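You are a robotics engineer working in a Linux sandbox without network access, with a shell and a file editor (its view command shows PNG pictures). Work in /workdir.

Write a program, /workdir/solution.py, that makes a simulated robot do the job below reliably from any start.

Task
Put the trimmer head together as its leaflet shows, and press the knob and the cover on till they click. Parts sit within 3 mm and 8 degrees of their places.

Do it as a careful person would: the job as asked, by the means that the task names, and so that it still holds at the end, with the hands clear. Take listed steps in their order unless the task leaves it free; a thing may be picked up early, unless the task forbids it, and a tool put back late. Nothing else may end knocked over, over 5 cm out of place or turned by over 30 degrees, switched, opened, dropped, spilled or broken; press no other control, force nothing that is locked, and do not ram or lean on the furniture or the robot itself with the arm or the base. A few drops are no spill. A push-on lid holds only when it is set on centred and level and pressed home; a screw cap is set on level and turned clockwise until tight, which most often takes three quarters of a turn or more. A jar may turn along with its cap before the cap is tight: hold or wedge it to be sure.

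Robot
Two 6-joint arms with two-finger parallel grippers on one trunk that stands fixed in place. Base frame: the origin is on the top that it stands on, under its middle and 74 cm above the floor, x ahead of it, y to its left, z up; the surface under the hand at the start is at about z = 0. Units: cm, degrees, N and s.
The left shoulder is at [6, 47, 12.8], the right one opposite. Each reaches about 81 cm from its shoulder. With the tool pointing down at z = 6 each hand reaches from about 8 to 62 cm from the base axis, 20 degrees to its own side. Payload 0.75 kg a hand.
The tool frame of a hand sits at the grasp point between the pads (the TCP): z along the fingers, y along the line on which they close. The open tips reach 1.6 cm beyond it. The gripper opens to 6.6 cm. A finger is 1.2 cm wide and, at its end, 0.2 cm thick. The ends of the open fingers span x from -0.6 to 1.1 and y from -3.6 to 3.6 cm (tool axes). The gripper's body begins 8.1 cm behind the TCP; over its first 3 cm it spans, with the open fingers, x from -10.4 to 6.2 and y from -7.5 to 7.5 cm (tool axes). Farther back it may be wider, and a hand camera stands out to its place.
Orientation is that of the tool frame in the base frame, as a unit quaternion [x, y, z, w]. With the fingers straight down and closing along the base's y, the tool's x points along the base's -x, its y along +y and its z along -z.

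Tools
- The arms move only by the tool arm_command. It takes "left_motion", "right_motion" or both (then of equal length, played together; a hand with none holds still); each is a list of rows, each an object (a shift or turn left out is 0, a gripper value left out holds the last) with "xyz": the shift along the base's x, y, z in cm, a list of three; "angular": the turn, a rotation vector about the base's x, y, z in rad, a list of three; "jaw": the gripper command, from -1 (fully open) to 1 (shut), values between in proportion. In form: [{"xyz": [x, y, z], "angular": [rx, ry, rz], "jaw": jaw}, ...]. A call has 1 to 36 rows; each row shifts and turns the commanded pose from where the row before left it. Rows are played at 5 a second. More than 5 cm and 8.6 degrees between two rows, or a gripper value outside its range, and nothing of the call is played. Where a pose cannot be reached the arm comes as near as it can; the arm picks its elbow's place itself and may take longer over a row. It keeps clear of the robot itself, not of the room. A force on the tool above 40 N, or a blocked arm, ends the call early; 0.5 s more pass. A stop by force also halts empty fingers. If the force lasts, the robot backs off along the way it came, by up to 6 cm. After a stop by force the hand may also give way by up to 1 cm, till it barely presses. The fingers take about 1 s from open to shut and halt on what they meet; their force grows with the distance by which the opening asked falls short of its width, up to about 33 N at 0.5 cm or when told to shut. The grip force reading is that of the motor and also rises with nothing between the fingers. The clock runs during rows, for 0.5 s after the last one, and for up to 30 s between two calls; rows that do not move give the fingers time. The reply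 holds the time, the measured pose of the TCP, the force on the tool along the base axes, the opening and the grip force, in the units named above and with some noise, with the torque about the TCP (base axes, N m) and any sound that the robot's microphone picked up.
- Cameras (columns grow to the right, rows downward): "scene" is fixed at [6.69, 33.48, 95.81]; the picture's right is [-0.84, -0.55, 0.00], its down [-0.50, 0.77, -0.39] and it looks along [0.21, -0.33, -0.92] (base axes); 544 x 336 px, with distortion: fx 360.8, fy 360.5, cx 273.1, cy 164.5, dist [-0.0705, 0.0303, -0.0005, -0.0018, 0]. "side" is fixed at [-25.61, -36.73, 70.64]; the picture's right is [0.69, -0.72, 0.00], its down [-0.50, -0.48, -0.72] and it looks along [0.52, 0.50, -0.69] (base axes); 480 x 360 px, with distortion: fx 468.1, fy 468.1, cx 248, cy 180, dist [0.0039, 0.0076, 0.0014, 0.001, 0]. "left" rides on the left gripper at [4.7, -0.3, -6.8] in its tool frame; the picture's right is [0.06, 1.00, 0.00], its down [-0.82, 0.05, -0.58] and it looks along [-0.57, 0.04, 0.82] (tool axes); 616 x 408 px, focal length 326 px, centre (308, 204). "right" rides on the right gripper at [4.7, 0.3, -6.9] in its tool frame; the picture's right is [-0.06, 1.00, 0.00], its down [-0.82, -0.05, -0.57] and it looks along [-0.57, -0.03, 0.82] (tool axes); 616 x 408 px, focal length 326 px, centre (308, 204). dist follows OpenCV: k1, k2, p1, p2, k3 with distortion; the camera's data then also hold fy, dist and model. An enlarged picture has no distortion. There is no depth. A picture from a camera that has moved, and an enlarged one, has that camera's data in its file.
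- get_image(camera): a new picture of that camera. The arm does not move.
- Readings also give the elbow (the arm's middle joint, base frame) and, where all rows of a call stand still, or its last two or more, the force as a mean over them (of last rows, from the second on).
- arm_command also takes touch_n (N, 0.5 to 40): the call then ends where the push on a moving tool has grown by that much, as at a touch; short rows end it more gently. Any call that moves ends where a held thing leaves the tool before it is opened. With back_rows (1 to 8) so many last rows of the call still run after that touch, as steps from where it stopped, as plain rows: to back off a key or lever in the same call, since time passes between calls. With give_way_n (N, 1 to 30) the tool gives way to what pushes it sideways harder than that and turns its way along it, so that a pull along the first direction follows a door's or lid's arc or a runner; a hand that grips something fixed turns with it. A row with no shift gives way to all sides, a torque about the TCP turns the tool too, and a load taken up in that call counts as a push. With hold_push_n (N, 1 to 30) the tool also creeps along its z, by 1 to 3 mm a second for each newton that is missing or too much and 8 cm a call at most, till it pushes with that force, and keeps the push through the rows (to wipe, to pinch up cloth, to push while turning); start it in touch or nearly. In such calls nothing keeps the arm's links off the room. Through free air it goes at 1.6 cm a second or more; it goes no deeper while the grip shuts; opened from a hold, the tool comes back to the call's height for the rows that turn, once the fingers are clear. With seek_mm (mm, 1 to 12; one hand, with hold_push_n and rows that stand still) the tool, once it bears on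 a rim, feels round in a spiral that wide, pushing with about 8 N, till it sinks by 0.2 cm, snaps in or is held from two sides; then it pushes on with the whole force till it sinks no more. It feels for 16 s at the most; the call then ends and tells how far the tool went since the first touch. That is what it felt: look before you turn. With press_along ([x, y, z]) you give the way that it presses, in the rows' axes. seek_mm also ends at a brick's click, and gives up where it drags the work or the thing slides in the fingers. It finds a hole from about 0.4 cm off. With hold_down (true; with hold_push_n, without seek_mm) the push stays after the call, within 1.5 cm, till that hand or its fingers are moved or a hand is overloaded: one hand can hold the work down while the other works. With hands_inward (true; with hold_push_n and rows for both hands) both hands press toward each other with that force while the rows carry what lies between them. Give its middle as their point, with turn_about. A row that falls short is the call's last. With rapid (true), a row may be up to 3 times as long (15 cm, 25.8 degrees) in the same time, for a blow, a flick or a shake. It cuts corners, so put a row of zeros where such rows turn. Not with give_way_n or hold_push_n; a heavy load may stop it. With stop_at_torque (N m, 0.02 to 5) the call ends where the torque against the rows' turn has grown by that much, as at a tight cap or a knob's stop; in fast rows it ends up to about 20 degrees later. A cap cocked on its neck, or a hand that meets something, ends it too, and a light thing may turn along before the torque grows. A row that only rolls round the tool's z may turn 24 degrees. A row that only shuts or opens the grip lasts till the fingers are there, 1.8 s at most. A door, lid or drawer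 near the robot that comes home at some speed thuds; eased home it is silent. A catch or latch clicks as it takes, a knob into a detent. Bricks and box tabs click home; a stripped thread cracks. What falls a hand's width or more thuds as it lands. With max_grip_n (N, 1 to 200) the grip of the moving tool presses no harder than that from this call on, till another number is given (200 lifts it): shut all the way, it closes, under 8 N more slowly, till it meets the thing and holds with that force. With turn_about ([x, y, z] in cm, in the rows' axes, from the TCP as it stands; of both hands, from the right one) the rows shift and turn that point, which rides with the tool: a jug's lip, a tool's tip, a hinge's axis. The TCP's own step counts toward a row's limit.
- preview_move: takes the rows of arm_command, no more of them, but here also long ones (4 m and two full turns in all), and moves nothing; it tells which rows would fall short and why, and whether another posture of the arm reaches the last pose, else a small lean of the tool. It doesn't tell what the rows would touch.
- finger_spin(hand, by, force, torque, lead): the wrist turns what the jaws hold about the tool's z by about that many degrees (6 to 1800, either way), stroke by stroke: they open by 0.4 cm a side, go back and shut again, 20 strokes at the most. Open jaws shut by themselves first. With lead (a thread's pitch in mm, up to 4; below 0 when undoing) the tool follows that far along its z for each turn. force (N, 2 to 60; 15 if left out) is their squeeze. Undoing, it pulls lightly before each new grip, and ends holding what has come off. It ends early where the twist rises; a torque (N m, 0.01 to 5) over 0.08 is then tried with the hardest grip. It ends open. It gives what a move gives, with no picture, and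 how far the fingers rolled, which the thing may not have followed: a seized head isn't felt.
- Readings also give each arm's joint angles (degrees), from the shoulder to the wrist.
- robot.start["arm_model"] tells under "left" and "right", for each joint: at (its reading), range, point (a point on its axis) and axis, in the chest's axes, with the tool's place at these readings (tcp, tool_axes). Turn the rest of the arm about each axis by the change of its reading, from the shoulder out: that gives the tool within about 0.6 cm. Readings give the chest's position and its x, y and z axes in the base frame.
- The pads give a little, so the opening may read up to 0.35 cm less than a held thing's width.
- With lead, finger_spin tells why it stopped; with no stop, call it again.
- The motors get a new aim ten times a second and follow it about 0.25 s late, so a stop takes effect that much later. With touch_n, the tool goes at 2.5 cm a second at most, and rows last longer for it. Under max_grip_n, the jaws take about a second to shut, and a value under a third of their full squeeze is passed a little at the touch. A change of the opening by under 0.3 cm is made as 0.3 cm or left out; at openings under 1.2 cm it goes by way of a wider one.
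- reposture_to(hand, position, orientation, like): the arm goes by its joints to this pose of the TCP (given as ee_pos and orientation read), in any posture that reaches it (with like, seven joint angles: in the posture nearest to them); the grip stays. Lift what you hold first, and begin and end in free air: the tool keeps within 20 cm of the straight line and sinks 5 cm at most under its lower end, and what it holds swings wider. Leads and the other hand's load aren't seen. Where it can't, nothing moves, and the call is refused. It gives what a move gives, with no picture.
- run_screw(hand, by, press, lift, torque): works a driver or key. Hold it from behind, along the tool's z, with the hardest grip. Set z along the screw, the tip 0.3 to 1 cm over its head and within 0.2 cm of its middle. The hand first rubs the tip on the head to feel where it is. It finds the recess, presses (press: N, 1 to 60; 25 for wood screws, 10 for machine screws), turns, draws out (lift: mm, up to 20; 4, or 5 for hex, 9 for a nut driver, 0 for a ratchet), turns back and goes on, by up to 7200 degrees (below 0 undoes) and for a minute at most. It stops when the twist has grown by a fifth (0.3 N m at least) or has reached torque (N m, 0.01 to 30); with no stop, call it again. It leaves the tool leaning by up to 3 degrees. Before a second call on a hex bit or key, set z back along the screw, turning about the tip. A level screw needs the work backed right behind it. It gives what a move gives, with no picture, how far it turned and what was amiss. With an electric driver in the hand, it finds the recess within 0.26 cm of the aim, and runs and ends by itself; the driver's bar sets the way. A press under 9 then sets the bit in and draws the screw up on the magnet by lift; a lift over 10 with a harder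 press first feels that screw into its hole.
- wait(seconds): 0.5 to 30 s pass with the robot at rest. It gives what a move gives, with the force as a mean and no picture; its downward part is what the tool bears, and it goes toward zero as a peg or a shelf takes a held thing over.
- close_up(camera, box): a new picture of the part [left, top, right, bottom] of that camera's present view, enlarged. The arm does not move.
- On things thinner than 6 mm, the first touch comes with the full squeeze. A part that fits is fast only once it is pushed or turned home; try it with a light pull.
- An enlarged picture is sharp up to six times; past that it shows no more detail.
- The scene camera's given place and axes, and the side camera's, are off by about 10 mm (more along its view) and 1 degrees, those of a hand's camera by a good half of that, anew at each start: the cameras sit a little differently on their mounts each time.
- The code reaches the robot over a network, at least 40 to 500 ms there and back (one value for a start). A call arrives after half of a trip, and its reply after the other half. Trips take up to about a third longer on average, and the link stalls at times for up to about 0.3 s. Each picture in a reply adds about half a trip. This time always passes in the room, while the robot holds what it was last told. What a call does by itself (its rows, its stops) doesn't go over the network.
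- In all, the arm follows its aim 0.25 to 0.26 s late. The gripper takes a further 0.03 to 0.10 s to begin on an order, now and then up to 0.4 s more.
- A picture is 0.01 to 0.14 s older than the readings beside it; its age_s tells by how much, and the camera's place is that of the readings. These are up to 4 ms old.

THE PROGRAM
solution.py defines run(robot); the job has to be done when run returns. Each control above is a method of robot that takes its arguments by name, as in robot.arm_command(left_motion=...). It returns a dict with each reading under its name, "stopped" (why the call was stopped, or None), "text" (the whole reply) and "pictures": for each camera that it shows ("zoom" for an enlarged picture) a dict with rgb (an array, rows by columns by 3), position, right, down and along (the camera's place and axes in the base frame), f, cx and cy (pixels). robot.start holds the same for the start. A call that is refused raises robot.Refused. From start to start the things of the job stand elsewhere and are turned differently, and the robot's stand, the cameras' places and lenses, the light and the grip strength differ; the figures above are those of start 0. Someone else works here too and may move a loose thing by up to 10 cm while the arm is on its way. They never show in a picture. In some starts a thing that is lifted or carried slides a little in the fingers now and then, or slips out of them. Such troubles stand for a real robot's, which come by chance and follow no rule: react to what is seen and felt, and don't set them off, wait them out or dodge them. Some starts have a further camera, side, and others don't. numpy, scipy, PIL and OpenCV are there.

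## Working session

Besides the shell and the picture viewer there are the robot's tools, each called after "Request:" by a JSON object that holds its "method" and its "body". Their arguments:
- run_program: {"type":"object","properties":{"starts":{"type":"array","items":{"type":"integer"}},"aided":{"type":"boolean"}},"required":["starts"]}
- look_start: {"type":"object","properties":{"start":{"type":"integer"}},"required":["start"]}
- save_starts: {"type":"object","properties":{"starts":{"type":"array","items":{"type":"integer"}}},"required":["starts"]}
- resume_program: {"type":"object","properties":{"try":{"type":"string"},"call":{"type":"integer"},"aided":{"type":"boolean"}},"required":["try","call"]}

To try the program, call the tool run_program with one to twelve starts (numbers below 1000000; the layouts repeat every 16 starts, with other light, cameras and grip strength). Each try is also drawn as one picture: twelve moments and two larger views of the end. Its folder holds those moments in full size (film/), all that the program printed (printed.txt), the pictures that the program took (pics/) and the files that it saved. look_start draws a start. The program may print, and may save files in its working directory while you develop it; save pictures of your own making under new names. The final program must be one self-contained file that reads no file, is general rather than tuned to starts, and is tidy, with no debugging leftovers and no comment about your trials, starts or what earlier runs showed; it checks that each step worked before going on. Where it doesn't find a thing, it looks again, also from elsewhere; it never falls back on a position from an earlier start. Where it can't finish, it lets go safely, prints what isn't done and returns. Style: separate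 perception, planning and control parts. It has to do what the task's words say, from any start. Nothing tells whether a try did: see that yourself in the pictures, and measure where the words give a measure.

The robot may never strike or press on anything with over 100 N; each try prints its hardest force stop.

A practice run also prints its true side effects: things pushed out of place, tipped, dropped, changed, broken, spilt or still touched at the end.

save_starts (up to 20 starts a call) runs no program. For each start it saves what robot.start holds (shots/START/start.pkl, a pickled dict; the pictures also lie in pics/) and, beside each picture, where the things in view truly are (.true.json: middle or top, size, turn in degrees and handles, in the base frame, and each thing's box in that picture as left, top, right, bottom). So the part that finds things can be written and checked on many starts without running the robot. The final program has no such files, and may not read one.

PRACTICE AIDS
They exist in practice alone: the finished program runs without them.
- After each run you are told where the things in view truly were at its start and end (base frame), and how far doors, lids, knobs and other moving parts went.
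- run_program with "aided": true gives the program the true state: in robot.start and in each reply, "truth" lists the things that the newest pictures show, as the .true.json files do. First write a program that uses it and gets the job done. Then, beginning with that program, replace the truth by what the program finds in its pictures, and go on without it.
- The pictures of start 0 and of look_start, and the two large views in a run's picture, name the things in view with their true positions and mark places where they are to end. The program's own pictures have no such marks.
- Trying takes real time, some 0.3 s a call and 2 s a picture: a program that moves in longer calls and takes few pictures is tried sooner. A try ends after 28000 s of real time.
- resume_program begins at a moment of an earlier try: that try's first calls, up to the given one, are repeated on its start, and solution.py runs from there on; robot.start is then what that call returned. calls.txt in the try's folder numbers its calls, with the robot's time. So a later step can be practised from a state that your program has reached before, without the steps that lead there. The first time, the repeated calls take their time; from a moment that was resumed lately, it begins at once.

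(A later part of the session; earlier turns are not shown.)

```bash
cd /workdir && cat src/d_fit.py src/e_chain.py src/f_survey.py
```

```text
class Picture:
    """A camera picture with its projection and its gradients."""

    PAD = 160

    def __init__(self, data):
        self.rgb = data["rgb"]
        self.focal = np.array([data["f"], data.get("fy", data["f"])], float)
        self.centre = np.array([data["cx"], data["cy"]], float) - 0.5
        self.dist = np.asarray(data["dist"], float) if "dist" in data else None
        self.size = np.array(self.rgb.shape[1::-1])
        self.told = pose(data["position"], squared_up(np.column_stack([data["right"], data["down"], data["along"]])))
        self._tone, self._bins, self._maps = None, None, {}

    def project(self, points):
        """Pixels of points given in the camera's frame."""
        points = np.asarray(points, float)
        flat = points[..., :2] / np.maximum(points[..., 2:], 0.1)
        if self.dist is not None:
            r2 = np.minimum((flat ** 2).sum(-1, keepdims=True), 1.5)
            flat = flat * (1 + self.dist[0] * r2 + self.dist[1] * r2 ** 2)
        return flat * self.focal + self.centre

    def rays(self, pixels):
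        flat = (np.asarray(pixels, float) - self.centre) / self.focal
        if self.dist is not None:
            bent = flat
            for _ in range(6):
                r2 = (flat ** 2).sum(-1, keepdims=True)
                flat = bent / (1 + self.dist[0] * r2 + self.dist[1] * r2 ** 2)
        return np.concatenate([flat, np.ones_like(flat[..., :1])], -1)

    def inside(self, pixels, margin=0):
        return ((pixels >= margin) & (pixels <= self.size - 1 - margin)).all(-1)

    @property
    def tone(self):
        """Brightness and two colour differences, on a scale that favours the dark."""
        if self._tone is None:
            root = np.sqrt(self.rgb.astype(np.float32) + 6) * 16
            mix = np.float32([[0.3, 0.5, 0.2], [0.5, 0, -0.5], [-0.25, 0.5, -0.25]])
            self._tone = cv2.GaussianBlur(cv2.transform(root, mix), (0, 0), 0.8)
        return self._tone

    def colours(self, pixels, image=None):
        pixels = np.asarray(pixels, np.float32)
        shape = pixels.shape[:-1]
        pixels = pixels.reshape(len(pixels), -1, 2)
        image = self.tone if image is None else image
        out = cv2.remap(image, pixels, None, cv2.INTER_LINEAR, borderMode=cv2.BORDER_REPLICATE)
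        return out.reshape(*shape, -1)

    @property
    def bins(self):
        """The strength of sharp edges in each of eight directions."""
        if self._bins is None:
            smooth = cv2.GaussianBlur(self.tone, (0, 0), 0.9)
            sharp = smooth - cv2.GaussianBlur(self.tone, (0, 0), 4.0)
            gx, gy = (cv2.Sobel(sharp, cv2.CV_32F, *d, scale=0.125) for d in ((1, 0), (0, 1)))
            xx, yy, xy = (gx * gx).sum(2), (gy * gy).sum(2), (gx * gy).sum(2)
            strength = np.hypot(xx - yy, 2 * xy)
            strength /= strength + max(0.5, 8 * float(np.median(strength)))
            angle = np.arctan2(2 * xy, xx - yy) / 2
            self._bins = [strength * np.cos(angle - k * np.pi / 8) ** 8 for k in range(8)]
        return self._bins

    def edge_maps(self, blur):
        """The edges of each direction, widened by `blur` pixels and padded."""
        if blur not in self._maps:
            disc = cv2.getStructuringElement(cv2.MORPH_ELLIPSE, (2 * blur + 1,) * 2)
            self._maps[blur] = [np.pad(cv2.GaussianBlur(cv2.dilate(b, disc), (0, 0), 0.5 + blur / 2), self.PAD)
                                for b in self.bins]
        return self._maps[blur]


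def hidden(points, faces, slack=0.06):
    """Which points lie behind a face; all are given in the camera's frame."""
    faces = faces[(faces[:, :, 2] > 0.5).all(1)]
    if not len(faces) or not len(points):
        return np.zeros(len(points), bool)
    sides = np.cross(faces, np.roll(faces, -1, 1))
    volume = np.einsum("ij,ij->i", sides[:, 0], faces[:, 2])
    keep = np.abs(volume) > 1e-7
    sides = (sides[keep] / volume[keep, None, None]).astype(np.float32)
    a, b, c = (points.astype(np.float32) @ sides[:, k].T for k in range(3))
    nearer = a + b + c > (1 + slack / points[:, 2:]).astype(np.float32)
    return ((a >= 0) & (b >= 0) & (c >= 0) & nearer).any(1)


class Outline:
    """Points on the edges of a shape that a picture should show, with the shape at `place`."""

    def __init__(self, picture, shape, place, screens=None, spacing=5.0):
        segments = shape.segments(inv(place)[:3, 3])
        ends = apply(place, segments)
        pixels = picture.project(ends)
        length = np.linalg.norm(pixels[:, 1] - pixels[:, 0], axis=1)
        length = np.minimum(length, 3000) * (ends[:, :, 2] > 1).all(1)
        run = np.r_[0, np.cumsum(length)]
        at = np.arange(spacing / 2, run[-1], spacing)
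        index = np.searchsorted(run, at, "right") - 1
        share = ((at - run[index]) / length[index])[:, None]
        points = segments[index, 0] * (1 - share) + segments[index, 1] * share
        along = unit(pixels[index, 1] - pixels[index, 0])
        normals = along[:, ::-1] * (1, -1)
        seen = apply(place, points)
        keep = np.flatnonzero(picture.inside(picture.project(seen), 3))
        keep = keep[~hidden(seen[keep], apply(place, shape.faces))]
        if screens is not None and len(screens):
            step = np.column_stack([normals[keep], np.zeros(len(keep))])
            step *= 4 * seen[keep, 2:] / picture.focal[0]
            both = hidden(np.vstack([seen[keep] + step, seen[keep] - step]), screens, 0.1)
            keep = keep[~both.reshape(2, -1).any(0)]
        self.picture, self.index, self.share = picture, index[keep], share[keep]
        self.points, self.normals = points[keep], normals[keep]
        self.pixels = picture.project(seen[keep])

    def __len__(self):
        return len(self.points)

    def search(self, reach):
        """Finds the edges of the picture that cross each normal within `reach` pixels."""
        steps = np.arange(-int(reach) - 4, int(reach) + 5)
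        line = self.pixels[:, None] + steps[:, None] * self.normals[:, None]
        along = (self.normals[:, ::-1] * (1, -1))[:, None]
        profile = sum(self.picture.colours(line + k * along) for k in (-3, -1.5, 0, 1.5, 3)) / 5
        slope = np.linalg.norm(profile[:, 2:] - profile[:, :-2], axis=2) / 2
        before, here, after = slope[:, 2:-4], slope[:, 3:-3], slope[:, 4:-2]
        peak = (here > before) & (here >= after)
        bend = np.minimum(before - 2 * here + after, -1e-6)
        self.offsets = steps[4:-4] + np.clip((before - after) / (2 * bend), -0.5, 0.5)
        sharp = np.maximum(here - np.minimum(slope[:, :-6], slope[:, 6:]), 0) ** 2
        self.strengths = peak * sharp / (sharp + 2.0) * (1 + np.log1p(here / 4))

    def misses(self, place, sigma):
        """Each point's way to its edge in pixels, and how much to trust that."""
        moved = self.picture.project(apply(place, self.points)) - self.pixels
        gaps = self.offsets - (moved * self.normals).sum(1, keepdims=True)
        weights = self.strengths * np.exp(-0.5 * (gaps / sigma) ** 2)
        total = weights.sum(1)
        return (weights * gaps).sum(1) / (total + 1e-9), total / (total + 0.35)

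    def jacobian(self, place):
        """The points' motion along their normals for a twist in the shape's frame."""
        seen = apply(place, self.points)
        pull = self.normals * self.picture.focal / seen[:, 2:]
        pull = np.column_stack([pull, -(pull * seen[:, :2]).sum(1) / seen[:, 2]]) @ place[:3, :3]
        return np.column_stack([pull, np.cross(self.points, pull)])

    def best_shift(self, reach, blur):
        """The shift in the picture at which the most edges match, and their share."""
        reach = int(min(reach, Picture.PAD))
        maps = self.picture.edge_maps(blur)
        which = np.round(np.arctan2(self.normals[:, 1], self.normals[:, 0]) * 8 / np.pi)
        total = np.zeros((2 * reach + 1,) * 2, np.float32)
        for (u, v), k in zip(np.round(self.pixels).astype(int) + Picture.PAD - reach, which.astype(int) % 8):
            total += maps[k][v:v + 2 * reach + 1, u:u + 2 * reach + 1]
        v, u = np.unravel_index(total.argmax(), total.shape)
        return np.array([u, v]) - reach, total[v, u] / max(len(self), 1)


def slid(picture, place, shift, pivot):
    """The pose that shows the same view of a shape, `shift` pixels farther in the picture."""
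    a = unit(apply(place, pivot))
    b = unit(picture.rays(picture.project(apply(place, pivot)) + shift))
    return pose(turn=rot(np.cross(a, b))) @ place


class Fit:
    """A shape's pose in a camera's frame, with the share of its edges that the pictures bear out."""

    def __init__(self, place, share, count, information):
        self.place, self.share, self.count, self.information = place, share, count, information
        self.found = self.picture = None


def fit_edges(picture, shape, place, prior, stiffness, screens=None):
    """Moves a shape onto the edges of a picture, while a spring of this stiffness draws it to `prior`."""
    information = stiffness
    for sigma in (5, 3, 2, 1.2):
        outline = Outline(picture, shape, place, screens)
        if len(outline) < 8:
            return Fit(place, 0.0, 0, stiffness)
        outline.search(3 * sigma + 2)
        for _ in range(8):
            miss, trust = outline.misses(place, sigma)
            jacobian = outline.jacobian(place)
            weighted = jacobian.T * (trust / (2.0 + sigma ** 2))
            information = stiffness + weighted @ jacobian
            pull = stiffness @ untwist(inv(place) @ prior) + weighted @ miss
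            place = place @ twist(1.3 * np.linalg.solve(information, pull))
    return Fit(place, float(outline.misses(place, 1.2)[1].mean()), len(outline), information)


def search(picture, shape, guesses, reach, screens=None, blur=3):
    """Slides each guessed pose to where it matches best within `reach` pixels: (score, pose, guess), the best first."""
    found = []
    for guess in guesses:
        outline = Outline(picture, shape, guess, screens, spacing=7)
        if len(outline) >= 8:
            shift, score = outline.best_shift(reach, blur)
            found.append((score, slid(picture, guess, shift, outline.points.mean(0)), guess))
    return sorted(found, key=lambda entry: -entry[0])


def spun(picture, shape, place, screens):
    """The pose, turned about its own axis to where its edges match best."""
    def match(turned):
        return Outline(picture, shape, turned, screens, spacing=4).best_shift(0, 2)[1]

    place = max((place @ spin for spin in spins(72)[:36]), key=match)
    return max((place @ spin @ upright(0, 0, 0, k * DEG) for spin in spins(2) for k in range(-5, 6)), key=match)


class Chain:
    """One arm's six joints, as the robot describes them."""

    USED = [0, 1, 3, 4, 5, 6]

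    def __init__(self, start, side):
        model = start["arm_model"][side]
        chest = pose(start["chest position"], np.transpose(start["chest axes"]))
        self.points = apply(chest, np.array(model["point"])[self.USED])
        self.axes = unit(np.array(model["axis"])[self.USED] @ chest[:3, :3].T)
        self.tool = chest @ pose(model["tcp"], squared_up(np.transpose(model["tool_axes"])))
        self.limits = np.radians(model["range"])[self.USED]
        self.tool, self.points, self.axes = self.forward(-np.radians(model["at"])[self.USED])
        self.shoulder, self.wrist = self.points[1], apply(inv(self.tool), self.points[4])

    def forward(self, angles):
        """The tool's pose, and a point and the direction of each joint's axis."""
        link, points, axes = np.eye(4), np.zeros((6, 3)), np.zeros((6, 3))
        for k, (point, axis) in enumerate(zip(self.points, self.axes)):
            points[k], axes[k] = apply(link, point), link[:3, :3] @ axis
            turn = rot(axis * angles[k])
            link = link @ pose(point - turn @ point, turn)
        return link @ self.tool, points, axes

    def at(self, angles):
        return self.forward(angles)[0]

    def jacobian(self, angles, point=(0, 0, 0)):
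        """Shift of a point of the tool, and the tool's turn, for each joint."""
        tool, points, axes = self.forward(angles)
        return np.vstack([np.cross(axes, apply(tool, point) - points).T, axes.T])

    def solve(self, target):
        """The joint angles for a pose, with the elbow up, or None beyond the arm's length."""
        def turn_between(a, b, axis):
            return np.arctan2(np.cross(a, b) @ axis, a @ b - (a @ axis) * (b @ axis))

        goal = apply(target, self.wrist) - self.shoulder
        upper, lower = self.points[2] - self.shoulder, self.points[4] - self.points[2]
        bend = (goal @ goal - upper @ upper - lower @ lower) / (2 * norm(upper) * norm(lower))
        if abs(bend) >= 1:
            return None
        waist = turn_between(np.cross(self.axes[1], UP), goal, self.axes[0])
        elbow = np.arccos(bend) - turn_between(upper, lower, self.axes[2])
        link = rot(self.axes[0] * waist)
        stretch = upper + rot(self.axes[2] * elbow) @ lower
        shoulder = turn_between(stretch, goal @ link, self.axes[1])
        link = link @ rot(self.axes[1] * (shoulder + elbow))
        rest = link.T @ target[:3, :3] @ self.tool[:3, :3].T
        roll, across, spin = self.axes[3:]
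        pitch = np.arccos(np.clip(spin @ rest @ spin, -1, 1))
        forearm = turn_between(rot(across * pitch) @ spin, rest @ spin, roll)
        rest = (rot(roll * forearm) @ rot(across * pitch)).T @ rest
        angles = np.array([waist, shoulder, elbow, forearm, pitch, turn_between(across, rest @ across, spin)])
        return angles + np.linalg.lstsq(self.jacobian(angles), gap(self.at(angles), target), rcond=1e-3)[0]

    def agree(self, angles, tool):
        """The joint angles that agree best with rounded angles and a rounded pose of the tool."""
        weights = 1 / np.r_[[0.012] * 3, [0.06 * DEG] * 3, [0.05 * DEG] * 6]
        system = np.vstack([self.jacobian(angles), np.eye(6)]) * weights[:, None]
        miss = np.r_[gap(self.at(angles), tool), np.zeros(6)] * weights
        return angles + np.linalg.lstsq(system, miss, rcond=None)[0]

    def read(self, reply, side):
        turn = Rotation.from_quat(reply[side + "_orientation"]).as_matrix()
        return self.agree(np.radians(reply[side + "_joint angles"])[self.USED], pose(reply[side + "_ee_pos"], turn))


class Stay:
    """A part for as long as it rests in one place."""

    def __init__(self, place, flat=True):
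        self.place, self.flat = place, flat

    def prior(self):
        """The pose that it is expected in, and how closely."""
        level = upright(*self.place[:2, 3], 0, yaw_of(self.place))
        return level, np.array([3, 3, 0.01, 0.001, 0.001, 1] if self.flat else [3, 3, 1, 0.2, 0.2, 1])


class Calibration:
    """How one arm and its camera differ from what the readings tell."""

    SPREAD = np.r_[np.radians([1.5, 0.7, 0.7, 3, 3, 3]), [0.25] * 3, [0.4 * DEG] * 3, [0.5] * 3, [0.5 * DEG] * 3]

    def __init__(self, chain, mount):
        self.chain, self.given_mount = chain, mount
        self.set(np.zeros(18))

    def set(self, values):
        self.values, self.zeros = values, values[:6]
        foot = pose(self.chain.shoulder)
        self.stand = foot @ twist(values[6:12]) @ inv(foot)
        self.mount = self.given_mount @ twist(values[12:])

    def tool(self, angles):
        return self.stand @ self.chain.at(angles + self.zeros)

    def angles(self, tool):
        """The readings at which the tool truly has a pose, or None."""
        angles = self.chain.solve(inv(self.stand) @ tool)
        return None if angles is None else angles - self.zeros

    def eye(self, angles):
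        """The camera's pose, and its twist in the base frame for each calibration value."""
        tool, points, axes = self.chain.forward(angles + self.zeros)
        eye = self.stand @ tool @ self.mount
        joints = adjoint(self.stand) @ np.vstack([np.cross(points, axes).T, axes.T])
        return eye, np.hstack([joints, adjoint(pose(self.chain.shoulder)), adjoint(eye)])


class Survey:
    """Adjusts the arms' calibrations and the parts' poses to all that the hand cameras have seen."""

    FLOOR = np.diag(np.r_[[0.03] * 3, [0.003] * 3] ** 2)

    def __init__(self, calibrations):
        self.calibrations, self.sightings = calibrations, []

    def add(self, calibration, angles, fit, stay=None):
        """Takes in a sighting of a resting part or, with no stay, of the hand's own fingers."""
        weight = np.linalg.inv(np.linalg.inv(fit.information) + self.FLOOR * (1 if stay else 3))
        self.sightings.append((calibration, angles, fit.place, weight, stay))
        self.adjust()

    def adjust(self, rounds=3):
        stays = list(dict.fromkeys(s[4] for s in self.sightings if s[4]))
        first = 18 * len(self.calibrations)
        slots = {c: np.arange(18) + 18 * k for k, c in enumerate(self.calibrations)}
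        slots.update({s: np.arange(6) + first + 6 * k for k, s in enumerate(stays)})
        for _ in range(rounds):
            priors = [(-c.values, c.SPREAD) for c in self.calibrations]
            priors += [(untwist(inv(s.place) @ s.prior()[0]), s.prior()[1]) for s in stays]
            misses, spreads = map(np.concatenate, zip(*priors))
            stiffness, pull = np.diag(spreads ** -2.0), misses * spreads ** -2.0
            for calibration, angles, seen, weight, stay in self.sightings:
                if stay:
                    eye, motion = calibration.eye(angles)
                    miss = untwist(inv(stay.place) @ eye @ seen)
                    jacobian = np.hstack([-adjoint(inv(stay.place)) @ motion, np.eye(6)])
                    index = np.r_[slots[calibration], slots[stay]]
                else:
                    miss = untwist(calibration.mount @ seen)
                    jacobian, index = -adjoint(calibration.mount), slots[calibration][12:]
                weighted = jacobian.T @ weight / (1 + miss @ weight @ miss / 40)
                stiffness[np.ix_(index, index)] += weighted @ jacobian
                pull[index] += weighted @ miss
            step = np.linalg.solve(stiffness, pull)
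            for calibration in self.calibrations:
                calibration.set(calibration.values + step[slots[calibration]])
            for stay in stays:
                stay.place = stay.place @ twist(step[slots[stay]])
```

```bash
cd /workdir && cat src/g_sight.py src/h_bench.py
```

```text
# How far a part may be from a guess, along and about the base's axes (the tool's, if it is held)
RESTING = (2, 2, 0.04, 0.004, 0.004, 0.2)
PROPPED = (2, 2, 0.6, 0.15, 0.15, 0.2)
UNKNOWN = (3, 3, 3, 0.1, 0.1, 0.1)
HELD = (0.4, 0.04, 0.4, 0.03, 0.2, 0.05)
SEATED = (0.15, 0.15, 0.15, 0.05, 0.05, 0.2)
SURE = 0.58


class Sight:
    """What a hand's camera shows while the arm rests."""

    def __init__(self, arm):
        self.robot, self.side, self.calibration = arm.robot, arm.side, arm.calibration
        self.wide = Picture(self.robot.get_image(camera=self.side)["pictures"][self.side])
        self.angles = arm.chain.agree(arm.angles, self.wide.told @ inv(self.calibration.given_mount))
        self.fingers = finger_shape(arm.opening)

    @property
    def tool(self):
        return self.calibration.tool(self.angles)

    @property
    def eye(self):
        return self.tool @ self.calibration.mount

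    def screens(self, others=()):
        """The faces that may hide things: the fingers, and other parts given as (kind, pose)."""
        faces = [apply(inv(self.calibration.mount), self.fingers.faces)]
        return np.vstack(faces + [apply(inv(self.eye) @ place, kind.shape.faces) for kind, place in others])

    def shows(self, points):
        seen = apply(inv(self.eye), points)
        return self.wide.inside(self.wide.project(seen), 4) & (seen[:, 2] > 1) & ~hidden(seen, self.screens())

    def close_up(self, point, radius):
        """An enlarged picture of a ball, or the wide one if that shows it as well."""
        centre = apply(inv(self.eye), point)
        half = radius * self.wide.focal[0] * norm(centre) / max(centre[2], 1) ** 2
        share = max(2 * half / self.wide.size[1], 1 / 6)
        if share > 0.85:
            return self.wide
        size = self.wide.size * share
        corner = np.clip(self.wide.project(centre) - size / 2, 0, self.wide.size - size)
        box = [int(round(value)) for value in (*corner, *(corner + size))]
        return Picture(self.robot.close_up(camera=self.side, box=box)["pictures"]["zoom"])

    def fit_fingers(self):
        told = inv(self.calibration.given_mount)
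        shifts = itertools.product((-0.8, 0, 0.8), (-0.5, 0, 0.5), (-0.9, -0.3, 0.3, 0.9))
        found = search(self.wide, self.fingers, [told @ pose(shift) for shift in shifts], 14)
        stiffness = np.diag([1.0] * 3 + [2500] * 3)
        return max((fit_edges(self.wide, self.fingers, place, told, stiffness) for _, place, _ in found[:6]),
                   key=lambda fit: fit.share)

    def find(self, kind, guesses, doubt, spread, others=(), shape=None, picture=None, any_turn=False):
        """Looks for a part within `doubt` cm of guessed poses, and gives the best fit with its pose in the base frame."""
        shape, middle = shape or kind.shape, apply(guesses[0], kind.middle)
        picture = picture or self.close_up(middle, np.hypot(kind.radius, kind.height / 2) + doubt)
        eye, screens = self.eye, self.screens(others)
        axes = (self.tool if spread is HELD else np.eye(4))[:3, :3].T @ eye[:3, :3]

        def fitted(place, prior):
            turn = np.kron(np.eye(2), axes @ prior[:3, :3])
            stiffness = turn.T @ np.diag(np.power(spread, -2.0)) @ turn
            stiffness[5, 5] += 0 if kind.period else 1e6
            return fit_edges(picture, shape, place, prior, stiffness, screens)

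        guesses = [inv(eye) @ guess for guess in guesses]
        reach = doubt * picture.focal[0] / norm(middle - eye[:3, 3]) + 4
        fits = [fitted(place, guess) for _, place, guess in search(picture, shape, guesses, reach, screens)[:3]]
        fit = max(fits, key=lambda fit: fit.share, default=Fit(guesses[0], 0.0, 0, np.eye(6)))
        if any_turn and kind.period and kind.radius > 3 and fit.share > 0.3:
            place = spun(picture, shape, fit.place, screens)
            fit = fitted(place, place)
        fit.found, fit.picture = eye @ fit.place, picture
        return fit

    def identify(self, point, kinds, others, shapes):
        """Which of these kinds of part lies about a point, upright, propped or toppled: the best fit and its kind."""
        def best(guesses, spread):
            return max(((self.find(kind, guesses(kind), 1.5, spread, others, shapes.get(kind), picture, True), kind)
                        for kind in kinds if guesses(kind)), key=lambda entry: entry[0].share, default=upright_fit)

        upright_fit, picture = None, self.close_up(point, max(kind.radius for kind in kinds) + 2.0)
        upright_fit = best(lambda kind: kind.standing(point), RESTING)
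        if upright_fit[0].share > 0.7:
            return upright_fit
        propped = best(lambda kind: [raised(guess, z) for guess in kind.standing(point) for z in (0.4, 1.2)], PROPPED)
        toppled = best(lambda kind: kind.toppled(point), PROPPED)
        other = max(propped, toppled, key=lambda entry: entry[0].share)
        return other if other[0].share > upright_fit[0].share + 0.06 else upright_fit

    def chart(self):
        return Chart(self.wide, self.eye, self.screens())


class Chart:
    """The colours of a picture, set against that of the bench's wood."""

    CELL = 0.25
    CELLS = np.moveaxis(np.indices((320, 496)), 0, -1) * CELL + (-8, -62)
    PATCHES = {"black": (1.9, 4.5, 6.5, 0.45), "white": (2.4, 3.5, 5.0, 0.45), "blue": (1.3, 4.5, 7.0, 0.4),
               "orange": (1.5, 2.0, 4.0, 0.45), "metal": (1.2, 0.9, 2.2, 0.15)}

    def __init__(self, picture, eye, screens=()):
        self.picture, self.eye = picture, eye
        red, light, blue = cv2.split(np.log(cv2.GaussianBlur(picture.rgb.astype(np.float32), (0, 0), 0.6) + 8))
        red, cool = red - light, blue - red
        wood = (cool < -0.4) & (light > 4.2)
        if wood.any():
            red, light, cool = (layer - np.median(layer[wood]) for layer in (red, light, cool))
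        grey = np.clip((cool - 0.12) / 0.3, 0, 1)
        masks = {"black": grey * (light < -0.55) * (cool < 0.85), "white": grey * (light > 0.05) * (cool < 0.85),
                 "blue": cool > 0.85, "orange": red > 0.25, "metal": grey, "light": light}
        covered = np.zeros(light.shape, np.uint8)
        for face in screens:
            cv2.fillConvexPoly(covered, np.int32(picture.project(face).clip(-5000, 5000)), 1)
        covered = cv2.dilate(covered, np.ones((9, 9), np.uint8)) > 0
        self.masks = {colour: np.where(covered, np.nan, mask).astype(np.float32) for colour, mask in masks.items()}

    def sample(self, colour, points):
        """A mask's values at points of the room; NaN where the picture doesn't show them."""
        seen = apply(inv(self.eye), points)
        pixels = self.picture.project(seen)
        shown = self.picture.inside(pixels) & (seen[..., 2] > 0.6 * np.linalg.norm(seen, axis=-1))
        return np.where(shown, self.picture.colours(pixels, self.masks[colour])[..., 0], np.nan)

    def plan(self, colour, height):
        points = np.dstack([self.CELLS, np.full(self.CELLS.shape[:2], height)])
        return points, np.nan_to_num(self.sample(colour, points)).astype(np.float32)

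    def patches(self, colour):
        """The middles of patches that have a part's colour and about its size, the clearest first."""
        height, radius, limit, least = self.PATCHES[colour]
        points, plan = self.plan(colour, height)
        plan = cv2.morphologyEx(plan, cv2.MORPH_TOPHAT, np.ones((2 * int(limit / self.CELL) + 1,) * 2, np.uint8))
        disc = cv2.getStructuringElement(cv2.MORPH_ELLIPSE, (2 * int(radius / self.CELL) + 1,) * 2)
        ring = np.pad(np.zeros_like(disc), 10, constant_values=1)
        plan = cv2.filter2D(plan, -1, np.pad(disc, 10) / disc.sum() - ring / ring.sum())
        plan, found = cv2.GaussianBlur(plan, (0, 0), 1.5), []
        while plan.max() > least:
            found.append(points[np.unravel_index(plan.argmax(), plan.shape)])
            plan[np.linalg.norm(points - found[-1], axis=2) < 2 * radius + 0.5] = 0
        return found

    def bumps(self):
        """The points of the top that are not plain wood."""
        points, plan = self.plan("light", 0.5)
        usual = cv2.medianBlur(np.uint8(np.clip(plan * 40 + 128, 0, 255)), 51) / 40 - 3.2
        contrast = cv2.GaussianBlur(np.abs(cv2.GaussianBlur(plan, (0, 0), 1.5) - usual), (0, 0), 3)
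        return points[::4, ::4][contrast[::4, ::4] > 0.12][:, :2]


def find_leaflet(charts):
    """The pose of the leaflet's foot, with x to its back: where a white sheet stands out best. None if none does."""
    half, top = LEAFLET_HALF_WIDTH, LEAFLET_HEIGHT
    across, up = np.linspace(1 - half, half - 1, 14), np.linspace(1, top - 1, 9)

    def rim(out):
        flat = [(y, z) for y in across for z in (-out, top + out)] + [(y, z) for y in (-half - out, half + out) for z in up]
        return np.array([(LEAFLET_SLOPE * z if z > 0 else z, y, max(z, 0)) for y, z in flat])

    def scores(places, depths):
        cos, sin = np.cos(places[:, 2:]), np.sin(places[:, 2:])
        total = 0.0
        for depth, sign in itertools.product(depths, (-1, 1)):
            x, y, z = rim(sign * depth).T
            points = np.dstack([places[:, :1] + cos * x - sin * y, places[:, 1:2] + sin * x + cos * y, z + 0 * cos])
            for chart in charts:
                white = chart.sample("white", points)
                total = total + np.nansum(white + chart.sample("metal", points) - 1 if sign < 0 else -white, axis=1)
        return total / (len(depths) * len(rim(0)))

    places = np.array(list(itertools.product(range(30, 72, 3), range(-45, 46, 3), np.arange(-48, 49, 8) * DEG)))
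    for step, depths in ((1.0, (2.5, 5)), (0.3, (1, 3)), (0, (0.4, 1, 2.5))):
        values = scores(places, depths)
        best = places[values.argmax()]
        places = best + step * np.array(list(itertools.product(range(-4, 5), repeat=3))) * (1, 1, 2 * DEG)
    return upright(best[0], best[1], 0, best[2]) if values.max() > 0.15 else None


# ----------------------------------------------------------------------------
# Planning
# ----------------------------------------------------------------------------

class Part:
    """A part that lies loose at `rest`, sits in the housing at `seat`, or, with neither, is held or yet to be found."""

    def __init__(self, kind, housing=None):
        self.kind, self.housing = kind, housing
        self.rest = self.seat = self.last = None

    def lies(self, place):
        """Notes where it rests, and takes it to stand flat on the top if it nearly does."""
        flat = tilt_of(place) < 1.2 * DEG and abs(place[2, 3]) < 0.2
        self.rest, self.seat = upright(*place[:2, 3], 0, yaw_of(place)) if flat else place, None
        self.last = apply(place, self.kind.middle)

    @property
    def place(self):
        if self.seat is None:
            return self.rest
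        return None if self.housing.rest is None else self.housing.rest @ self.seat


class Bench:
    """What is known of the things on the bench."""

    POST = np.array([(0, 6, 0, 10), (0, 3.5, 0, 80)], float)
    ARM_BASE = np.array([(0, 10.3, 0, 2.5), (0, 6.5, 0, 18)], float)

    def __init__(self, shoulders):
        self.housing = Part(HOUSING)
        self.parts = [self.housing] + [Part(kind, self.housing) for kind, _ in STEPS]
        self.fixtures = [(np.eye(4), self.POST)] + [(upright(*at[:2]), self.ARM_BASE) for at in shoulders]
        self.leaflet, self.bumps = None, np.zeros((0, 2))

    @property
    def seated(self):
        return [part for part in self.parts if part.seat is not None]

    @property
    def missing(self):
        return [part for part in self.parts if part.seat is None and part.rest is None]

    def loose(self, kind):
        return [part for part in self.parts if part.kind is kind and part.rest is not None]

    def steps_left(self):
        return [(kind, seat) for kind, seat in STEPS
                if not any(part.kind is kind and norm(part.seat[:2, 3] - seat[:2, 3]) < 2 for part in self.seated)]

    def shape_of(self, part):
        """A part's shape, the housing's together with all that sits in it."""
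        if part is not self.housing:
            return part.kind.shape
        shape = Shape()
        for kind, place in [(HOUSING, np.eye(4))] + [(other.kind, other.seat) for other in self.seated]:
            shape.add(kind.shape, place)
        return shape

    def others(self, part):
        """The parts in known places, less this one and what sits in it."""
        return [other for other in self.parts if other.place is not None and other is not part
                and not (part is self.housing and other.seat is not None)]

    def around(self, point, part=None):
        """The kinds and poses of the other parts near a point."""
        return [(other.kind, other.place) for other in self.others(part) if norm(other.place[:3, 3] - point) < 16]

    def vacant(self, point, eye):
        """Whether an eye sees a point of the top rather than something that is known."""
        line = point + np.outer(np.arange(0, 45, 1.5), unit(eye[:3, 3] - point))
        return self.gaps(line)[1:].min() > 0.5

    def gaps(self, points, skip=None):
        """How far each point is from the top, the leaflet and each other thing: a row for each thing."""
        rows = [points[:, 2]]
        if self.leaflet is not None:
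            x, y, z = apply(inv(self.leaflet), points).T
            rows.append(np.max([(LEAFLET_SLOPE * z - x) / np.hypot(1, LEAFLET_SLOPE), np.abs(y) - LEAFLET_HALF_WIDTH,
                                z - LEAFLET_HEIGHT, x - 20], axis=0) - 0.7)
        for place, bulk in self.fixtures + [(part.place, part.kind.bulk) for part in self.others(skip)]:
            x, y, z = apply(inv(place), points).T[:, :, None]
            inner, outer, foot, top = bulk.T
            across = np.maximum(np.where(inner > 0, inner - np.hypot(x, y), -np.inf), np.hypot(x, y) - outer)
            along = np.maximum(foot - z, z - top)
            outside = np.hypot(np.maximum(across, 0), np.maximum(along, 0))
            rows.append((outside + np.minimum(np.maximum(across, along), 0)).min(1))
        return np.array(rows)


def hand_down(yaw, lean=(0, 0)):
    """The tool's axes with the fingers down, turned by yaw, and then leant about the base's x and y."""
    return rot([*lean, 0]) @ rot(UP * yaw) @ np.diag([-1.0, 1, -1])


def ranked(options):
    """Options of the form (cost, ...), the cheapest first and without the impossible ones."""
    return sorted((option for option in options if np.isfinite(option[0])), key=lambda option: option[0])


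class Planner:
    """Chooses arms, grasps, viewpoints and ways that the arms can reach and that keep clear of things."""

    RELAY = 7.0

    def __init__(self, bench, arms):
        self.bench, self.arms = bench, arms

    def cost(self, arm, tool, hull, skip=None, rise=0.0, room=0.1):
        """How awkward a pose is, from which the tool must be able to rise by `rise`."""
        angles = arm.angles_for(tool) if lean_of(tool) < 62 * DEG else None
        above = arm.angles_for(raised(tool, rise)) if rise and angles is not None else angles
        if above is None:
            return np.inf
        gaps = self.bench.gaps(apply(tool, hull), skip).min(1)
        if gaps.min() < room:
            return np.inf
        stretch = max(0.0, 45 * DEG - above[2]) / (12 * DEG)
        return ((lean_of(tool) / 0.22) ** 2 + (angles[5] / 1.8) ** 2 + stretch ** 2
                + 1.5 * (np.maximum(room + 1.8 - gaps[1:], 0) ** 2).sum())

    def outlooks(self, arm, point, distance, slant=25 * DEG, room=2.5, sways=(0,)):
        """Poses in which the hand's camera sees a point from a distance, `slant` off the tool's axis."""
        out = point[:2] - arm.chain.shoulder[:2]
        bearing = np.arctan2(out[1], out[0])
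        ray = np.array([-np.sin(slant), 0, np.cos(slant)])
        hull, options = hand_hull(WIDEST), []
        for yaw, reach, sway in itertools.product(np.arange(-150, 151, 30), (-20, 0, 15, 30, 45), sways):
            turn = hand_down(bearing + yaw * DEG, polar(reach * DEG, bearing - np.pi / 2) + polar(sway * DEG, bearing))
            tool = pose(point - turn @ (arm.calibration.mount[:3, 3] + distance * ray), turn)
            oblique = np.arccos(-(turn @ ray)[2])
            options.append((self.cost(arm, tool, hull, room=room) + (oblique / 0.4) ** 2, tool))
        return ranked(options)

    def outlook(self, point, distances, arms=None, **how):
        """The best arm and pose for a look at a point, from the first distance that allows one."""
        for distance in distances:
            for _, arm, tool in ranked((cost, arm, tool) for arm in arms or self.arms
                                       for cost, tool in self.outlooks(arm, point, distance, **how)[:1]):
                return arm, tool
        return None, None

    def picks(self, part):
        """Each arm's best pose for each grasp of a loose part."""
        options, rise = [], part.kind.height / 2 + 2
        for arm, grasp in itertools.product(self.arms, part.kind.grasps):
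            hull = hand_hull(grasp.opening)
            tools = [part.rest @ alike @ inv(grasp.hold) for alike in part.kind.alike]
            options += ranked((self.cost(arm, tool, hull, part, rise), arm, grasp, tool) for tool in tools)[:2]
        return ranked(options)

    def seating(self, arm, kind, hold, width, seat):
        """The cost of fitting a part that is held like this, and its best pose in the housing's frame."""
        hull, options = hand_hull(width), []
        for alike in kind.alike:
            tools = [self.bench.housing.rest @ seat @ alike @ upright(0, 0, 0, turn) @ inv(hold)
                     for turn in {min(kind.turns), max(kind.turns)}]
            if lean_of(tools[0]) < 22 * DEG:
                cost = max(self.cost(arm, tool, hull, rise=kind.entry + 2.5, room=0.05) for tool in tools)
                options.append((cost, seat @ alike))
        return (ranked(options) or [(np.inf, None)])[0]

    def fitters(self, kind, seat):
        """The arms that can fit a part well, and the most that fitting it may cost before a relay is better."""
        level = [grasp for grasp in kind.grasps if lean_of(grasp.hold) < 21 * DEG]
        costs = [min(self.seating(arm, kind, grasp.hold, grasp.width, seat)[0] for grasp in level) for arm in self.arms]
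        most = min(costs) + self.RELAY
        return [arm for arm, cost in zip(self.arms, costs) if cost < most - 1], most

    def stagings(self, part, fitters):
        """Free places on the bench that one of these arms reaches with ease, the best first."""
        x, y = (axis.ravel() for axis in np.meshgrid(np.arange(12, 50, 1.5), np.arange(-36, 36.1, 1.5)))
        spots = lifted(np.column_stack([x, y]), 1.0)
        free = self.bench.gaps(spots, part)[1:].min(0)
        if len(self.bench.bumps):
            free = np.minimum(free, np.linalg.norm(spots[:, None, :2] - self.bench.bumps, axis=2).min(1) + 1)
        free -= part.kind.radius
        extent = 5.0 if part.kind is HOUSING else 0.0
        strain = np.min([self.strain(arm, spots, extent) for arm in fitters], axis=0)
        costs = strain + np.maximum(4.5 - free, 0) ** 2 + np.linalg.norm(spots - self.bench.housing.last, axis=1) / 15
        return [(cost, spot[:2]) for cost, spot in ranked(zip(np.where(free > 1.5, costs, np.inf), spots))]

    @staticmethod
    def strain(arm, spots, extent):
        out = spots[:, :2] - arm.chain.shoulder[:2]
        reach = np.linalg.norm(out, axis=1)
        swing = np.abs(np.arctan2(out[:, 1], out[:, 0])) + extent / reach
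        beyond = np.max([reach + extent - 51, 28 - reach + extent, (swing - 66 * DEG) * reach, 0 * reach], axis=0)
        return np.where(beyond < 6, (beyond / 3) ** 2, np.inf)

    def staging(self, arm, part, hold, opening, fitters):
        """Where a held part can be stood upright for one of these arms to take it on; None if nowhere."""
        hull, options = hand_hull(opening), []
        stands = [spin @ alike for spin in spins(12) for alike in part.kind.alike if alike[0, 0] > 0.999]
        steep = min(lean_of(stand @ inv(hold)) for stand in stands) - 35 * DEG
        reached = [option for option in self.stagings(part, fitters)
                   if norm(option[1] - arm.chain.shoulder[:2]) < 58 + 20 * np.sin(steep + 35 * DEG)]
        for cost, spot in reached[:60:2]:
            for stand in stands:
                place = upright(*spot) @ stand
                if steep > 0:
                    place = self.tipped(part.kind, place, place @ inv(hold), min(steep, 18 * DEG))
                options.append((cost + self.cost(arm, place @ inv(hold), hull, part, 2.5), place))
        return (ranked(options) or [(np.inf, None)])[0][1]

    @staticmethod
    def tipped(kind, place, tool, angle):
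        """A part's pose on the edge of its foot, tipped so that the tool leans less."""
        tipped = pose(place[:3, 3], rot(unit(np.cross(tool[:3, 2], -UP)) * angle) @ place[:3, :3])
        return raised(tipped, -apply(tipped, kind.hull)[:, 2].min())

    def routes(self, part, seat, fitters, most):
        """The picks of a part from which it can go on, to its seat or else by way of a staging place."""
        options = []
        for cost, arm, grasp, tool in self.picks(part):
            onward = np.inf if seat is None else self.seating(arm, part.kind, grasp.hold, grasp.width, seat)[0]
            options.append((cost + min(onward, most), arm, grasp, tool, onward < most))
        for _, arm, grasp, tool, direct in ranked(options):
            if direct or self.staging(arm, part, grasp.hold, grasp.opening, fitters) is not None:
                yield arm, grasp, tool, direct

    def way(self, arm, goal, hull, skip=None):
        """The joint angles at the corners of the lowest way to a pose that keeps its distance from all things."""
        def gaps(angles):
            return self.bench.gaps(apply(arm.calibration.tool(angles), hull), skip).min(1)

        def above(angles, height):
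            tool = arm.calibration.tool(angles)
            rise = height - apply(tool, hull)[:, 2].min()
            inward = unit((arm.chain.shoulder - tool[:3, 3]) * (1, 1, 0))
            higher = (arm.angles_for(pose(UP * rise + inward * back) @ tool) for back in range(20) if rise > 0.3)
            return next((other for other in higher if other is not None), angles)

        start, end = arm.angles, arm.calibration.angles(goal)
        need, options = np.minimum(np.minimum(gaps(start), gaps(end)), 2.0) - 0.2, []
        for height in (0, 3.5, 5, 6.5, 8.5, 11, 15, 20, 28):
            corners = [start, above(start, height), above(end, height), end]
            path = [angles for a, b in zip(corners, corners[1:]) for angles in arm.between(a, b, 1.8)]
            options.append((max((need - gaps(angles)).max() for angles in path), corners))
            if options[-1][0] <= 0:
                break
        corners = ranked(options)[0][1]
        return [b for a, b in zip(corners, corners[1:]) if b is not a]
```

```bash
cd /workdir && cat src/i_arm.py src/j_scout.py
```

```text
# ----------------------------------------------------------------------------
# Control
# ----------------------------------------------------------------------------

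class Setback(Exception):
    """Something went otherwise than planned; the job looks again and goes on."""


class Load:
    """A part in the fingers, with its pose in the tool's frame and the place that it was taken from."""

    def __init__(self, part, hold, width):
        self.part, self.hold, self.width, self.origin = part, hold, width, part.rest


class Arm:
    """Moves one arm so that its tool truly gets where it should, in spite of the joints' friction."""

    LAG = np.radians([0.27, 0.52, 0.3, 0, 0, 0])
    GRAIN = np.radians([0.2, 0.25, 0.25, 0, 0, 0])
    STIFFNESS = np.array([4300, 26500, 22700, 1040, 3700, 1040])
    LOW, HIGH = np.radians([-74, -60, 26, -80, 20, -160]), np.radians([74, 67, 168, 80, 122, 160])
    FLICK = np.radians([0, 0, 0, 0, 0, 1.5])

    def __init__(self, robot, side):
        self.robot, self.side, self.chain = robot, side, Chain(robot.start, side)
        self.take(robot.start)
        self.bias, self.sounds, self.refused, self.load = np.zeros(6), [], [], None
        self.aim = self.angles + self.sag(self.angles)
        tool = self.chain.at(self.aim)
        if lean_of(tool) < 3 * DEG:
            self.aim = self.chain.solve(pose(tool[:3, 3], hand_down(yaw_of(tool[:3, :3] @ hand_down(0)))))
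        told = Picture(robot.start["pictures"][side]).told
        self.calibration = Calibration(self.chain, inv(self.chain.at(self.angles)) @ told)

    def take(self, reply):
        self.reply, self.angles = reply, self.chain.read(reply, self.side)
        self.opening = reply[self.side + "_gripper_width"]

    @property
    def tool(self):
        return self.calibration.tool(self.angles)

    def hull(self, opening=None):
        """Points all over the hand and what it holds, in the tool's frame."""
        hand = hand_hull(max(self.opening, opening or 0))
        return hand if self.load is None else np.vstack([hand, apply(self.load.hold, self.load.part.kind.hull)])

    def sag(self, angles):
        """How far the aim must lie above the joints to bear the arm's weight."""
        reach = 30.6 * np.sin(angles[1] + 0.195) + 30 * np.sin(angles[1] + angles[2])
        return self.bias + np.radians([0, -0.021 * reach, -0.5, 0, 0, 0])

    def angles_for(self, tool):
        """The joint angles for a pose, if it lies well within the arm's range."""
        angles = self.calibration.angles(tool)
        if angles is None or (angles < self.LOW).any() or (angles > self.HIGH).any():
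            return None
        return None if any(np.abs(angles - other).max() < 8 * DEG for other in self.refused) else angles

    def between(self, a, b, pace, easing=False):
        """Joint angles from a to b, with the wrist going steadily round the shoulder."""
        chain, zeros = self.chain, self.calibration.zeros
        x, y, z = np.transpose([apply(chain.at(angles + zeros), chain.wrist) - chain.shoulder for angles in (a, b)])
        first, last = np.column_stack([np.hypot(x, y), np.arctan2(y, x), z])
        length = max(norm((last - first) * (1, first[0], 1)), norm(gap(chain.at(a), chain.at(b))[:3]))
        count = int((1.3 if easing else 1) * max(length / pace, np.abs(b - a).max() / 0.13)) + 1
        shares, path = np.arange(1, count + 1) / count, []
        for share in np.sin(shares * np.pi / 2) if easing else shares:
            blend, (radius, bearing, height) = a + share * (b - a), first + share * (last - first)
            turn = chain.at(blend + zeros)[:3, :3]
            angles = chain.solve(pose(chain.shoulder + np.r_[polar(radius, bearing), height] - turn @ chain.wrist, turn))
            path.append(blend if angles is None else blend + wrap(angles - zeros - blend))
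        return path

    def play(self, aims, opening=None, **options):
        """Sends joint aims as rows."""
        rows = []
        for aim in aims:
            step = gap(self.chain.at(self.aim), self.chain.at(aim))
            pieces = int(max(norm(step[:3]) / 4.9, norm(step[3:]) / 0.145)) + 1
            rows += [{"xyz": (step[:3] / pieces).tolist(), "angular": (step[3:] / pieces).tolist()}] * pieces
            self.aim = aim
        if opening is not None:
            rows[0] = dict(rows[0], jaw=float(np.clip(1 - 2 * opening / WIDEST, -1, 1)))
        for first in range(0, len(rows), 36):
            self.take(self.robot.arm_command(**{self.side + "_motion": rows[first:first + 36]}, **options))
            self.sounds += re.findall(r"heard: (.*)", self.reply["text"])
            short = "out of reach" in self.reply["text"]
            if short:
                self.refused.append(self.aim)
            if short or self.reply["stopped"]:
                self.aim = self.angles + self.sag(self.angles)
                raise Setback(f"the {self.side} arm stopped: {self.reply['stopped'] or 'out of reach'}")

    def follow(self, path, opening=None, free=True):
        """Takes the joints along a path, each led by as much as its friction holds it back.

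        In free air, what they then miss goes into the bias.
        """
        steps = np.diff([self.angles, *path], axis=0)
        ways = np.sign(steps) * (np.abs(steps).sum(0) > self.GRAIN)
        aims = [angles + self.sag(angles) + self.LAG * way for angles, way in zip(path, ways)]
        self.play(aims + [aims[-1] + self.FLICK, aims[-1]], opening)
        if free:
            gain = np.r_[0.5 * np.abs(ways[-1, :3]), 0.3, 0.3, 0.3]
            self.bias = np.clip(self.bias + gain * np.clip(path[-1] - self.angles, -DEG, DEG), -1.5 * DEG, 1.5 * DEG)

    def travel(self, corners, pace=3.5, opening=None, free=True):
        legs = zip([self.angles] + corners, corners)
        self.follow([angles for a, b in legs for angles in self.between(a, b, pace, easing=True)], opening, free)

    def solve(self, target):
        angles = self.calibration.angles(target)
        if angles is None:
            raise Setback(f"a pose is beyond the {self.side} arm")
        return angles

    def go(self, target, pace, opening=None, free=True):
        self.travel([self.solve(target)], pace, opening, free)

    def trimmed(self, target, point):
        """Angles for a pose, with the wrist making up for steps too small for the large joints."""
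        goal = self.solve(target)
        stuck = np.where(np.abs(goal - self.angles) > self.GRAIN, 0, self.angles - goal)
        jacobian = self.chain.jacobian(goal, point)[[0, 1, 5]]
        return goal + stuck - np.r_[0, 0, 0, np.linalg.lstsq(jacobian[:, 3:], jacobian @ stuck, rcond=None)[0]]

    def miss(self, target, point=TIP):
        return apply(target, point) - apply(self.tool, point)

    def settle(self, target, point=TIP, within=0.1, height=0.25, tries=8, free=True):
        """Corrects till a point of the tool is where the pose has it."""
        for _ in range(tries):
            miss = self.miss(target, point)
            if norm(miss[:2]) < within and abs(miss[2]) < height:
                break
            self.follow([self.trimmed(target, point)] * 2, free=free)

    def press(self, target, point, force):
        """Pushes straight down at a point of the tool, by aiming each joint beyond the pose as its spring needs."""
        angles = self.solve(target)
        torques = -force * self.chain.jacobian(angles, point)[2]
        aim = angles + self.sag(angles) + torques / self.STIFFNESS + self.LAG * np.clip(torques / 50, -1, 1)
        self.play([self.aim + share * (aim - self.aim) for share in (0.34, 0.67, 1, 1)])

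    def jaws(self, opening, force=200):
        self.play([self.aim] * 6, opening, max_grip_n=force)


class Scout:
    """Takes the cameras to where they can find the parts, and keeps the bench's record up to date."""

    GRID = [(x, y * side, 1.0) for x, y in [(28, 0), (30, 22), (42, 0), (14, 12), (44, 24), (16, 32), (30, 42), (4, 24), (54, 12),
                                            (48, 44)] for side in (1, -1)]

    def __init__(self, robot):
        self.robot = robot
        self.arms = [Arm(robot, side) for side in ("left", "right")]
        self.bench = Bench([arm.chain.shoulder for arm in self.arms])
        self.planner = Planner(self.bench, self.arms)
        self.survey = Survey([arm.calibration for arm in self.arms])
        self.fixed = [camera for camera in ("scene", "side") if camera in robot.start["pictures"]]
        self.charts, self.calibrated = [], False

    def park(self, arm):
        goal = pose(np.r_[arm.chain.shoulder[:2] + (22, 0), 28], hand_down(0))
        if norm(gap(arm.tool, goal)[:3]) > 5:
            arm.travel(self.planner.way(arm, goal, arm.hull()))

    def move(self, arm, goal, opening=None, skip=None, pace=3.5):
        for other in self.arms:
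            if other is not arm:
                self.park(other)
        arm.travel(self.planner.way(arm, goal, arm.hull(opening), skip), pace, opening)

    def look_at(self, point, distances, arms=None, **how):
        """A sight of a point from the best place that an arm reaches, or None."""
        arm, tool = self.planner.outlook(point, distances, arms, **how)
        if arm is None:
            return None
        self.move(arm, tool, WIDEST)
        return Sight(arm)

    def overview(self):
        """Looks at the bench with the fixed cameras, the arms out of their way."""
        for arm in self.arms:
            self.park(arm)
        pictures = [Picture(self.robot.get_image(camera=camera)["pictures"][camera]) for camera in self.fixed]
        self.charts = [Chart(picture, picture.told) for picture in pictures]
        self.bench.bumps = self.charts[0].bumps()

    def patches(self, chart, colour):
        return [point for point in chart.patches(colour) if self.bench.vacant(point, chart.eye)]

    def leads(self, parts):
        """Points to look at for missing parts: where they last were, where their colours show, then everywhere."""
        yield from [part.last for part in parts if part.last is not None]
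        self.overview()
        for rank in range(6):
            for chart, colour in itertools.product(self.charts, dict.fromkeys(part.kind.colour for part in parts)):
                if any(part.rest is None and part.kind.colour == colour for part in parts):
                    yield from self.patches(chart, colour)[rank:rank + 1]
        yield from np.array(self.GRID)

    def sweep(self, parts, distances=(32, 26, 20)):
        """Sights of one lead after another, till these parts are found."""
        sights = []
        for point in self.leads(parts):
            ring = point + lifted(polar(5.0, np.arange(8) * np.pi / 4), 0)
            if not any(sight.shows(ring).all() and norm(point - sight.eye[:3, 3]) < 42 for sight in sights):
                sight = self.look_at(point, distances, slant=15 * DEG)
                if sight:
                    sights.append(sight)
                    yield sight
            if all(part.place is not None for part in parts):
                return

    def prepare(self):
        """Finds the leaflet and the housing, and learns from the housing how the arms' readings err."""
        for arm in self.arms:
            self.survey.add(arm.calibration, None, Sight(arm).fit_fingers())
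        self.overview()
        self.bench.leaflet = find_leaflet(self.charts)
        for distances in ((32, 26, 20), (24, 30)):
            for sight in self.sweep([self.bench.housing], distances):
                for point in self.patches(sight.chart(), HOUSING.colour)[:3]:
                    stay = Stay(upright(*point[:2]))
                    if self.sight_housing(sight, stay, 3.0, first=True):
                        self.bench.housing.lies(stay.prior()[0])
                        order = sorted(self.arms, key=lambda arm: arm.side != sight.side)
                        self.calibrated = all(self.calibrate(arm, stay) for arm in order)
                        return self.measure_leaflet()

    def measure_leaflet(self):
        """Looks at the corners of the leaflet's foot from near by."""
        if self.bench.leaflet is not None:
            corners = apply(self.bench.leaflet, [(0, side * (LEAFLET_HALF_WIDTH - 4), 0) for side in (-1, 1)])
            sights = [self.look_at(corner, (32, 38), slant=15 * DEG, room=4) for corner in corners]
            found = find_leaflet([sight.chart() for sight in sights if sight])
            if found is not None and norm(found[:3, 3] - self.bench.leaflet[:3, 3]) < 8:
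                self.bench.leaflet = found

    def sight_housing(self, sight, stay, doubt, first=False):
        guesses = [raised(stay.place, z) for z in ((-1.5, -0.5, 0.5, 1.5) if doubt > 2 else (0,))]
        fit = sight.find(HOUSING, guesses, doubt, UNKNOWN, any_turn=doubt > 2)
        if fit.share < 0.62 or fit.count < 100:
            return False
        if first:
            stay.place = fit.found
        fit.place = min((fit.place @ alike for alike in HOUSING.alike),
                        key=lambda place: norm(gap(sight.eye @ place, stay.place)[3:]))
        self.survey.add(sight.calibration, sight.angles, fit, stay)
        return True

    def calibrate(self, arm, stay):
        """Looks at the housing with the wrist in postures as different as may be."""
        housing, used, seen = self.bench.housing, [], 0
        views = [(cost, tool, arm.angles_for(tool)) for distance in (19, 25, 32, 40)
                 for cost, tool in self.planner.outlooks(arm, housing.last, distance, 18 * DEG, 4, (-15, 0, 15))]
        while views and seen < 5 and len(used) < 9:
            _, tool, angles = max(views, key=lambda view: -view[0] / 12 + min(
                [norm((view[2] - other) * (1, 1, 1, 2, 2, 0.7)) for other in used], default=0))
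            used.append(angles)
            self.move(arm, tool, WIDEST)
            seen += self.sight_housing(Sight(arm), stay, 1.5 if seen else 4.5)
            housing.lies(stay.prior()[0])
        return seen >= 3

    def scan(self, sight):
        """Notes the missing parts that a sight shows."""
        bench, chart = self.bench, sight.chart()
        for colour in dict.fromkeys(part.kind.colour for part in bench.missing):
            kinds = list(dict.fromkeys(part.kind for part in bench.parts if part.kind.colour == colour))
            ring = lifted(polar(kinds[0].radius, np.arange(12) * np.pi / 6), 0)
            for point in self.patches(chart, colour)[:6]:
                if not any(part.kind in kinds for part in bench.missing):
                    break
                if norm(point - sight.eye[:3, 3]) > 48 or sight.shows(point + ring).mean() < 0.8:
                    continue
                fit, kind = sight.identify(point, kinds, bench.around(point), {HOUSING: bench.shape_of(bench.housing)})
                wanted = [part for part in bench.missing if part.kind is kind]
                if wanted and fit.share > SURE and bench.vacant(apply(fit.found, kind.middle), sight.eye):
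                    wanted[0].lies(fit.found)

    def seek(self):
        """Looks for all the parts that are missing."""
        for sight in self.sweep(self.bench.missing):
            self.scan(sight)

    def measure(self, sight, part, doubt, load=None, any_turn=False):
        """Measures a resting part anew; tells whether it is still there."""
        others = self.bench.around(part.last, part) + ([(load.part.kind, sight.tool @ load.hold)] if load else [])
        spread = RESTING if part.rest[2, 3] == 0 else PROPPED
        fit = sight.find(part.kind, [part.rest], doubt, spread, others, self.bench.shape_of(part), any_turn=any_turn)
        if fit.share < SURE:
            return False
        part.lies(fit.found)
        return True

    def measure_hold(self, sight, load):
        """Measures how a part lies in the fingers, in which it may have slid; tells whether it is still there."""
        kind, known = load.part.kind, sight.tool @ load.hold
        others = self.bench.around(known[:3, 3])
        swung = [known @ pose(turn=rot(load.hold[1, :3] * lean * DEG)) for lean in (0, -12, 12)]
        slid_fit = sight.find(kind, swung, 0.7, HELD, others)
        fit = sight.find(kind, [known], 0.05, HELD, others, picture=slid_fit.picture)
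        fit = slid_fit if slid_fit.share > fit.share + 0.04 else fit
        if fit.share < SURE - 0.1:
            return False
        load.hold = inv(sight.tool) @ fit.found
        return True
```

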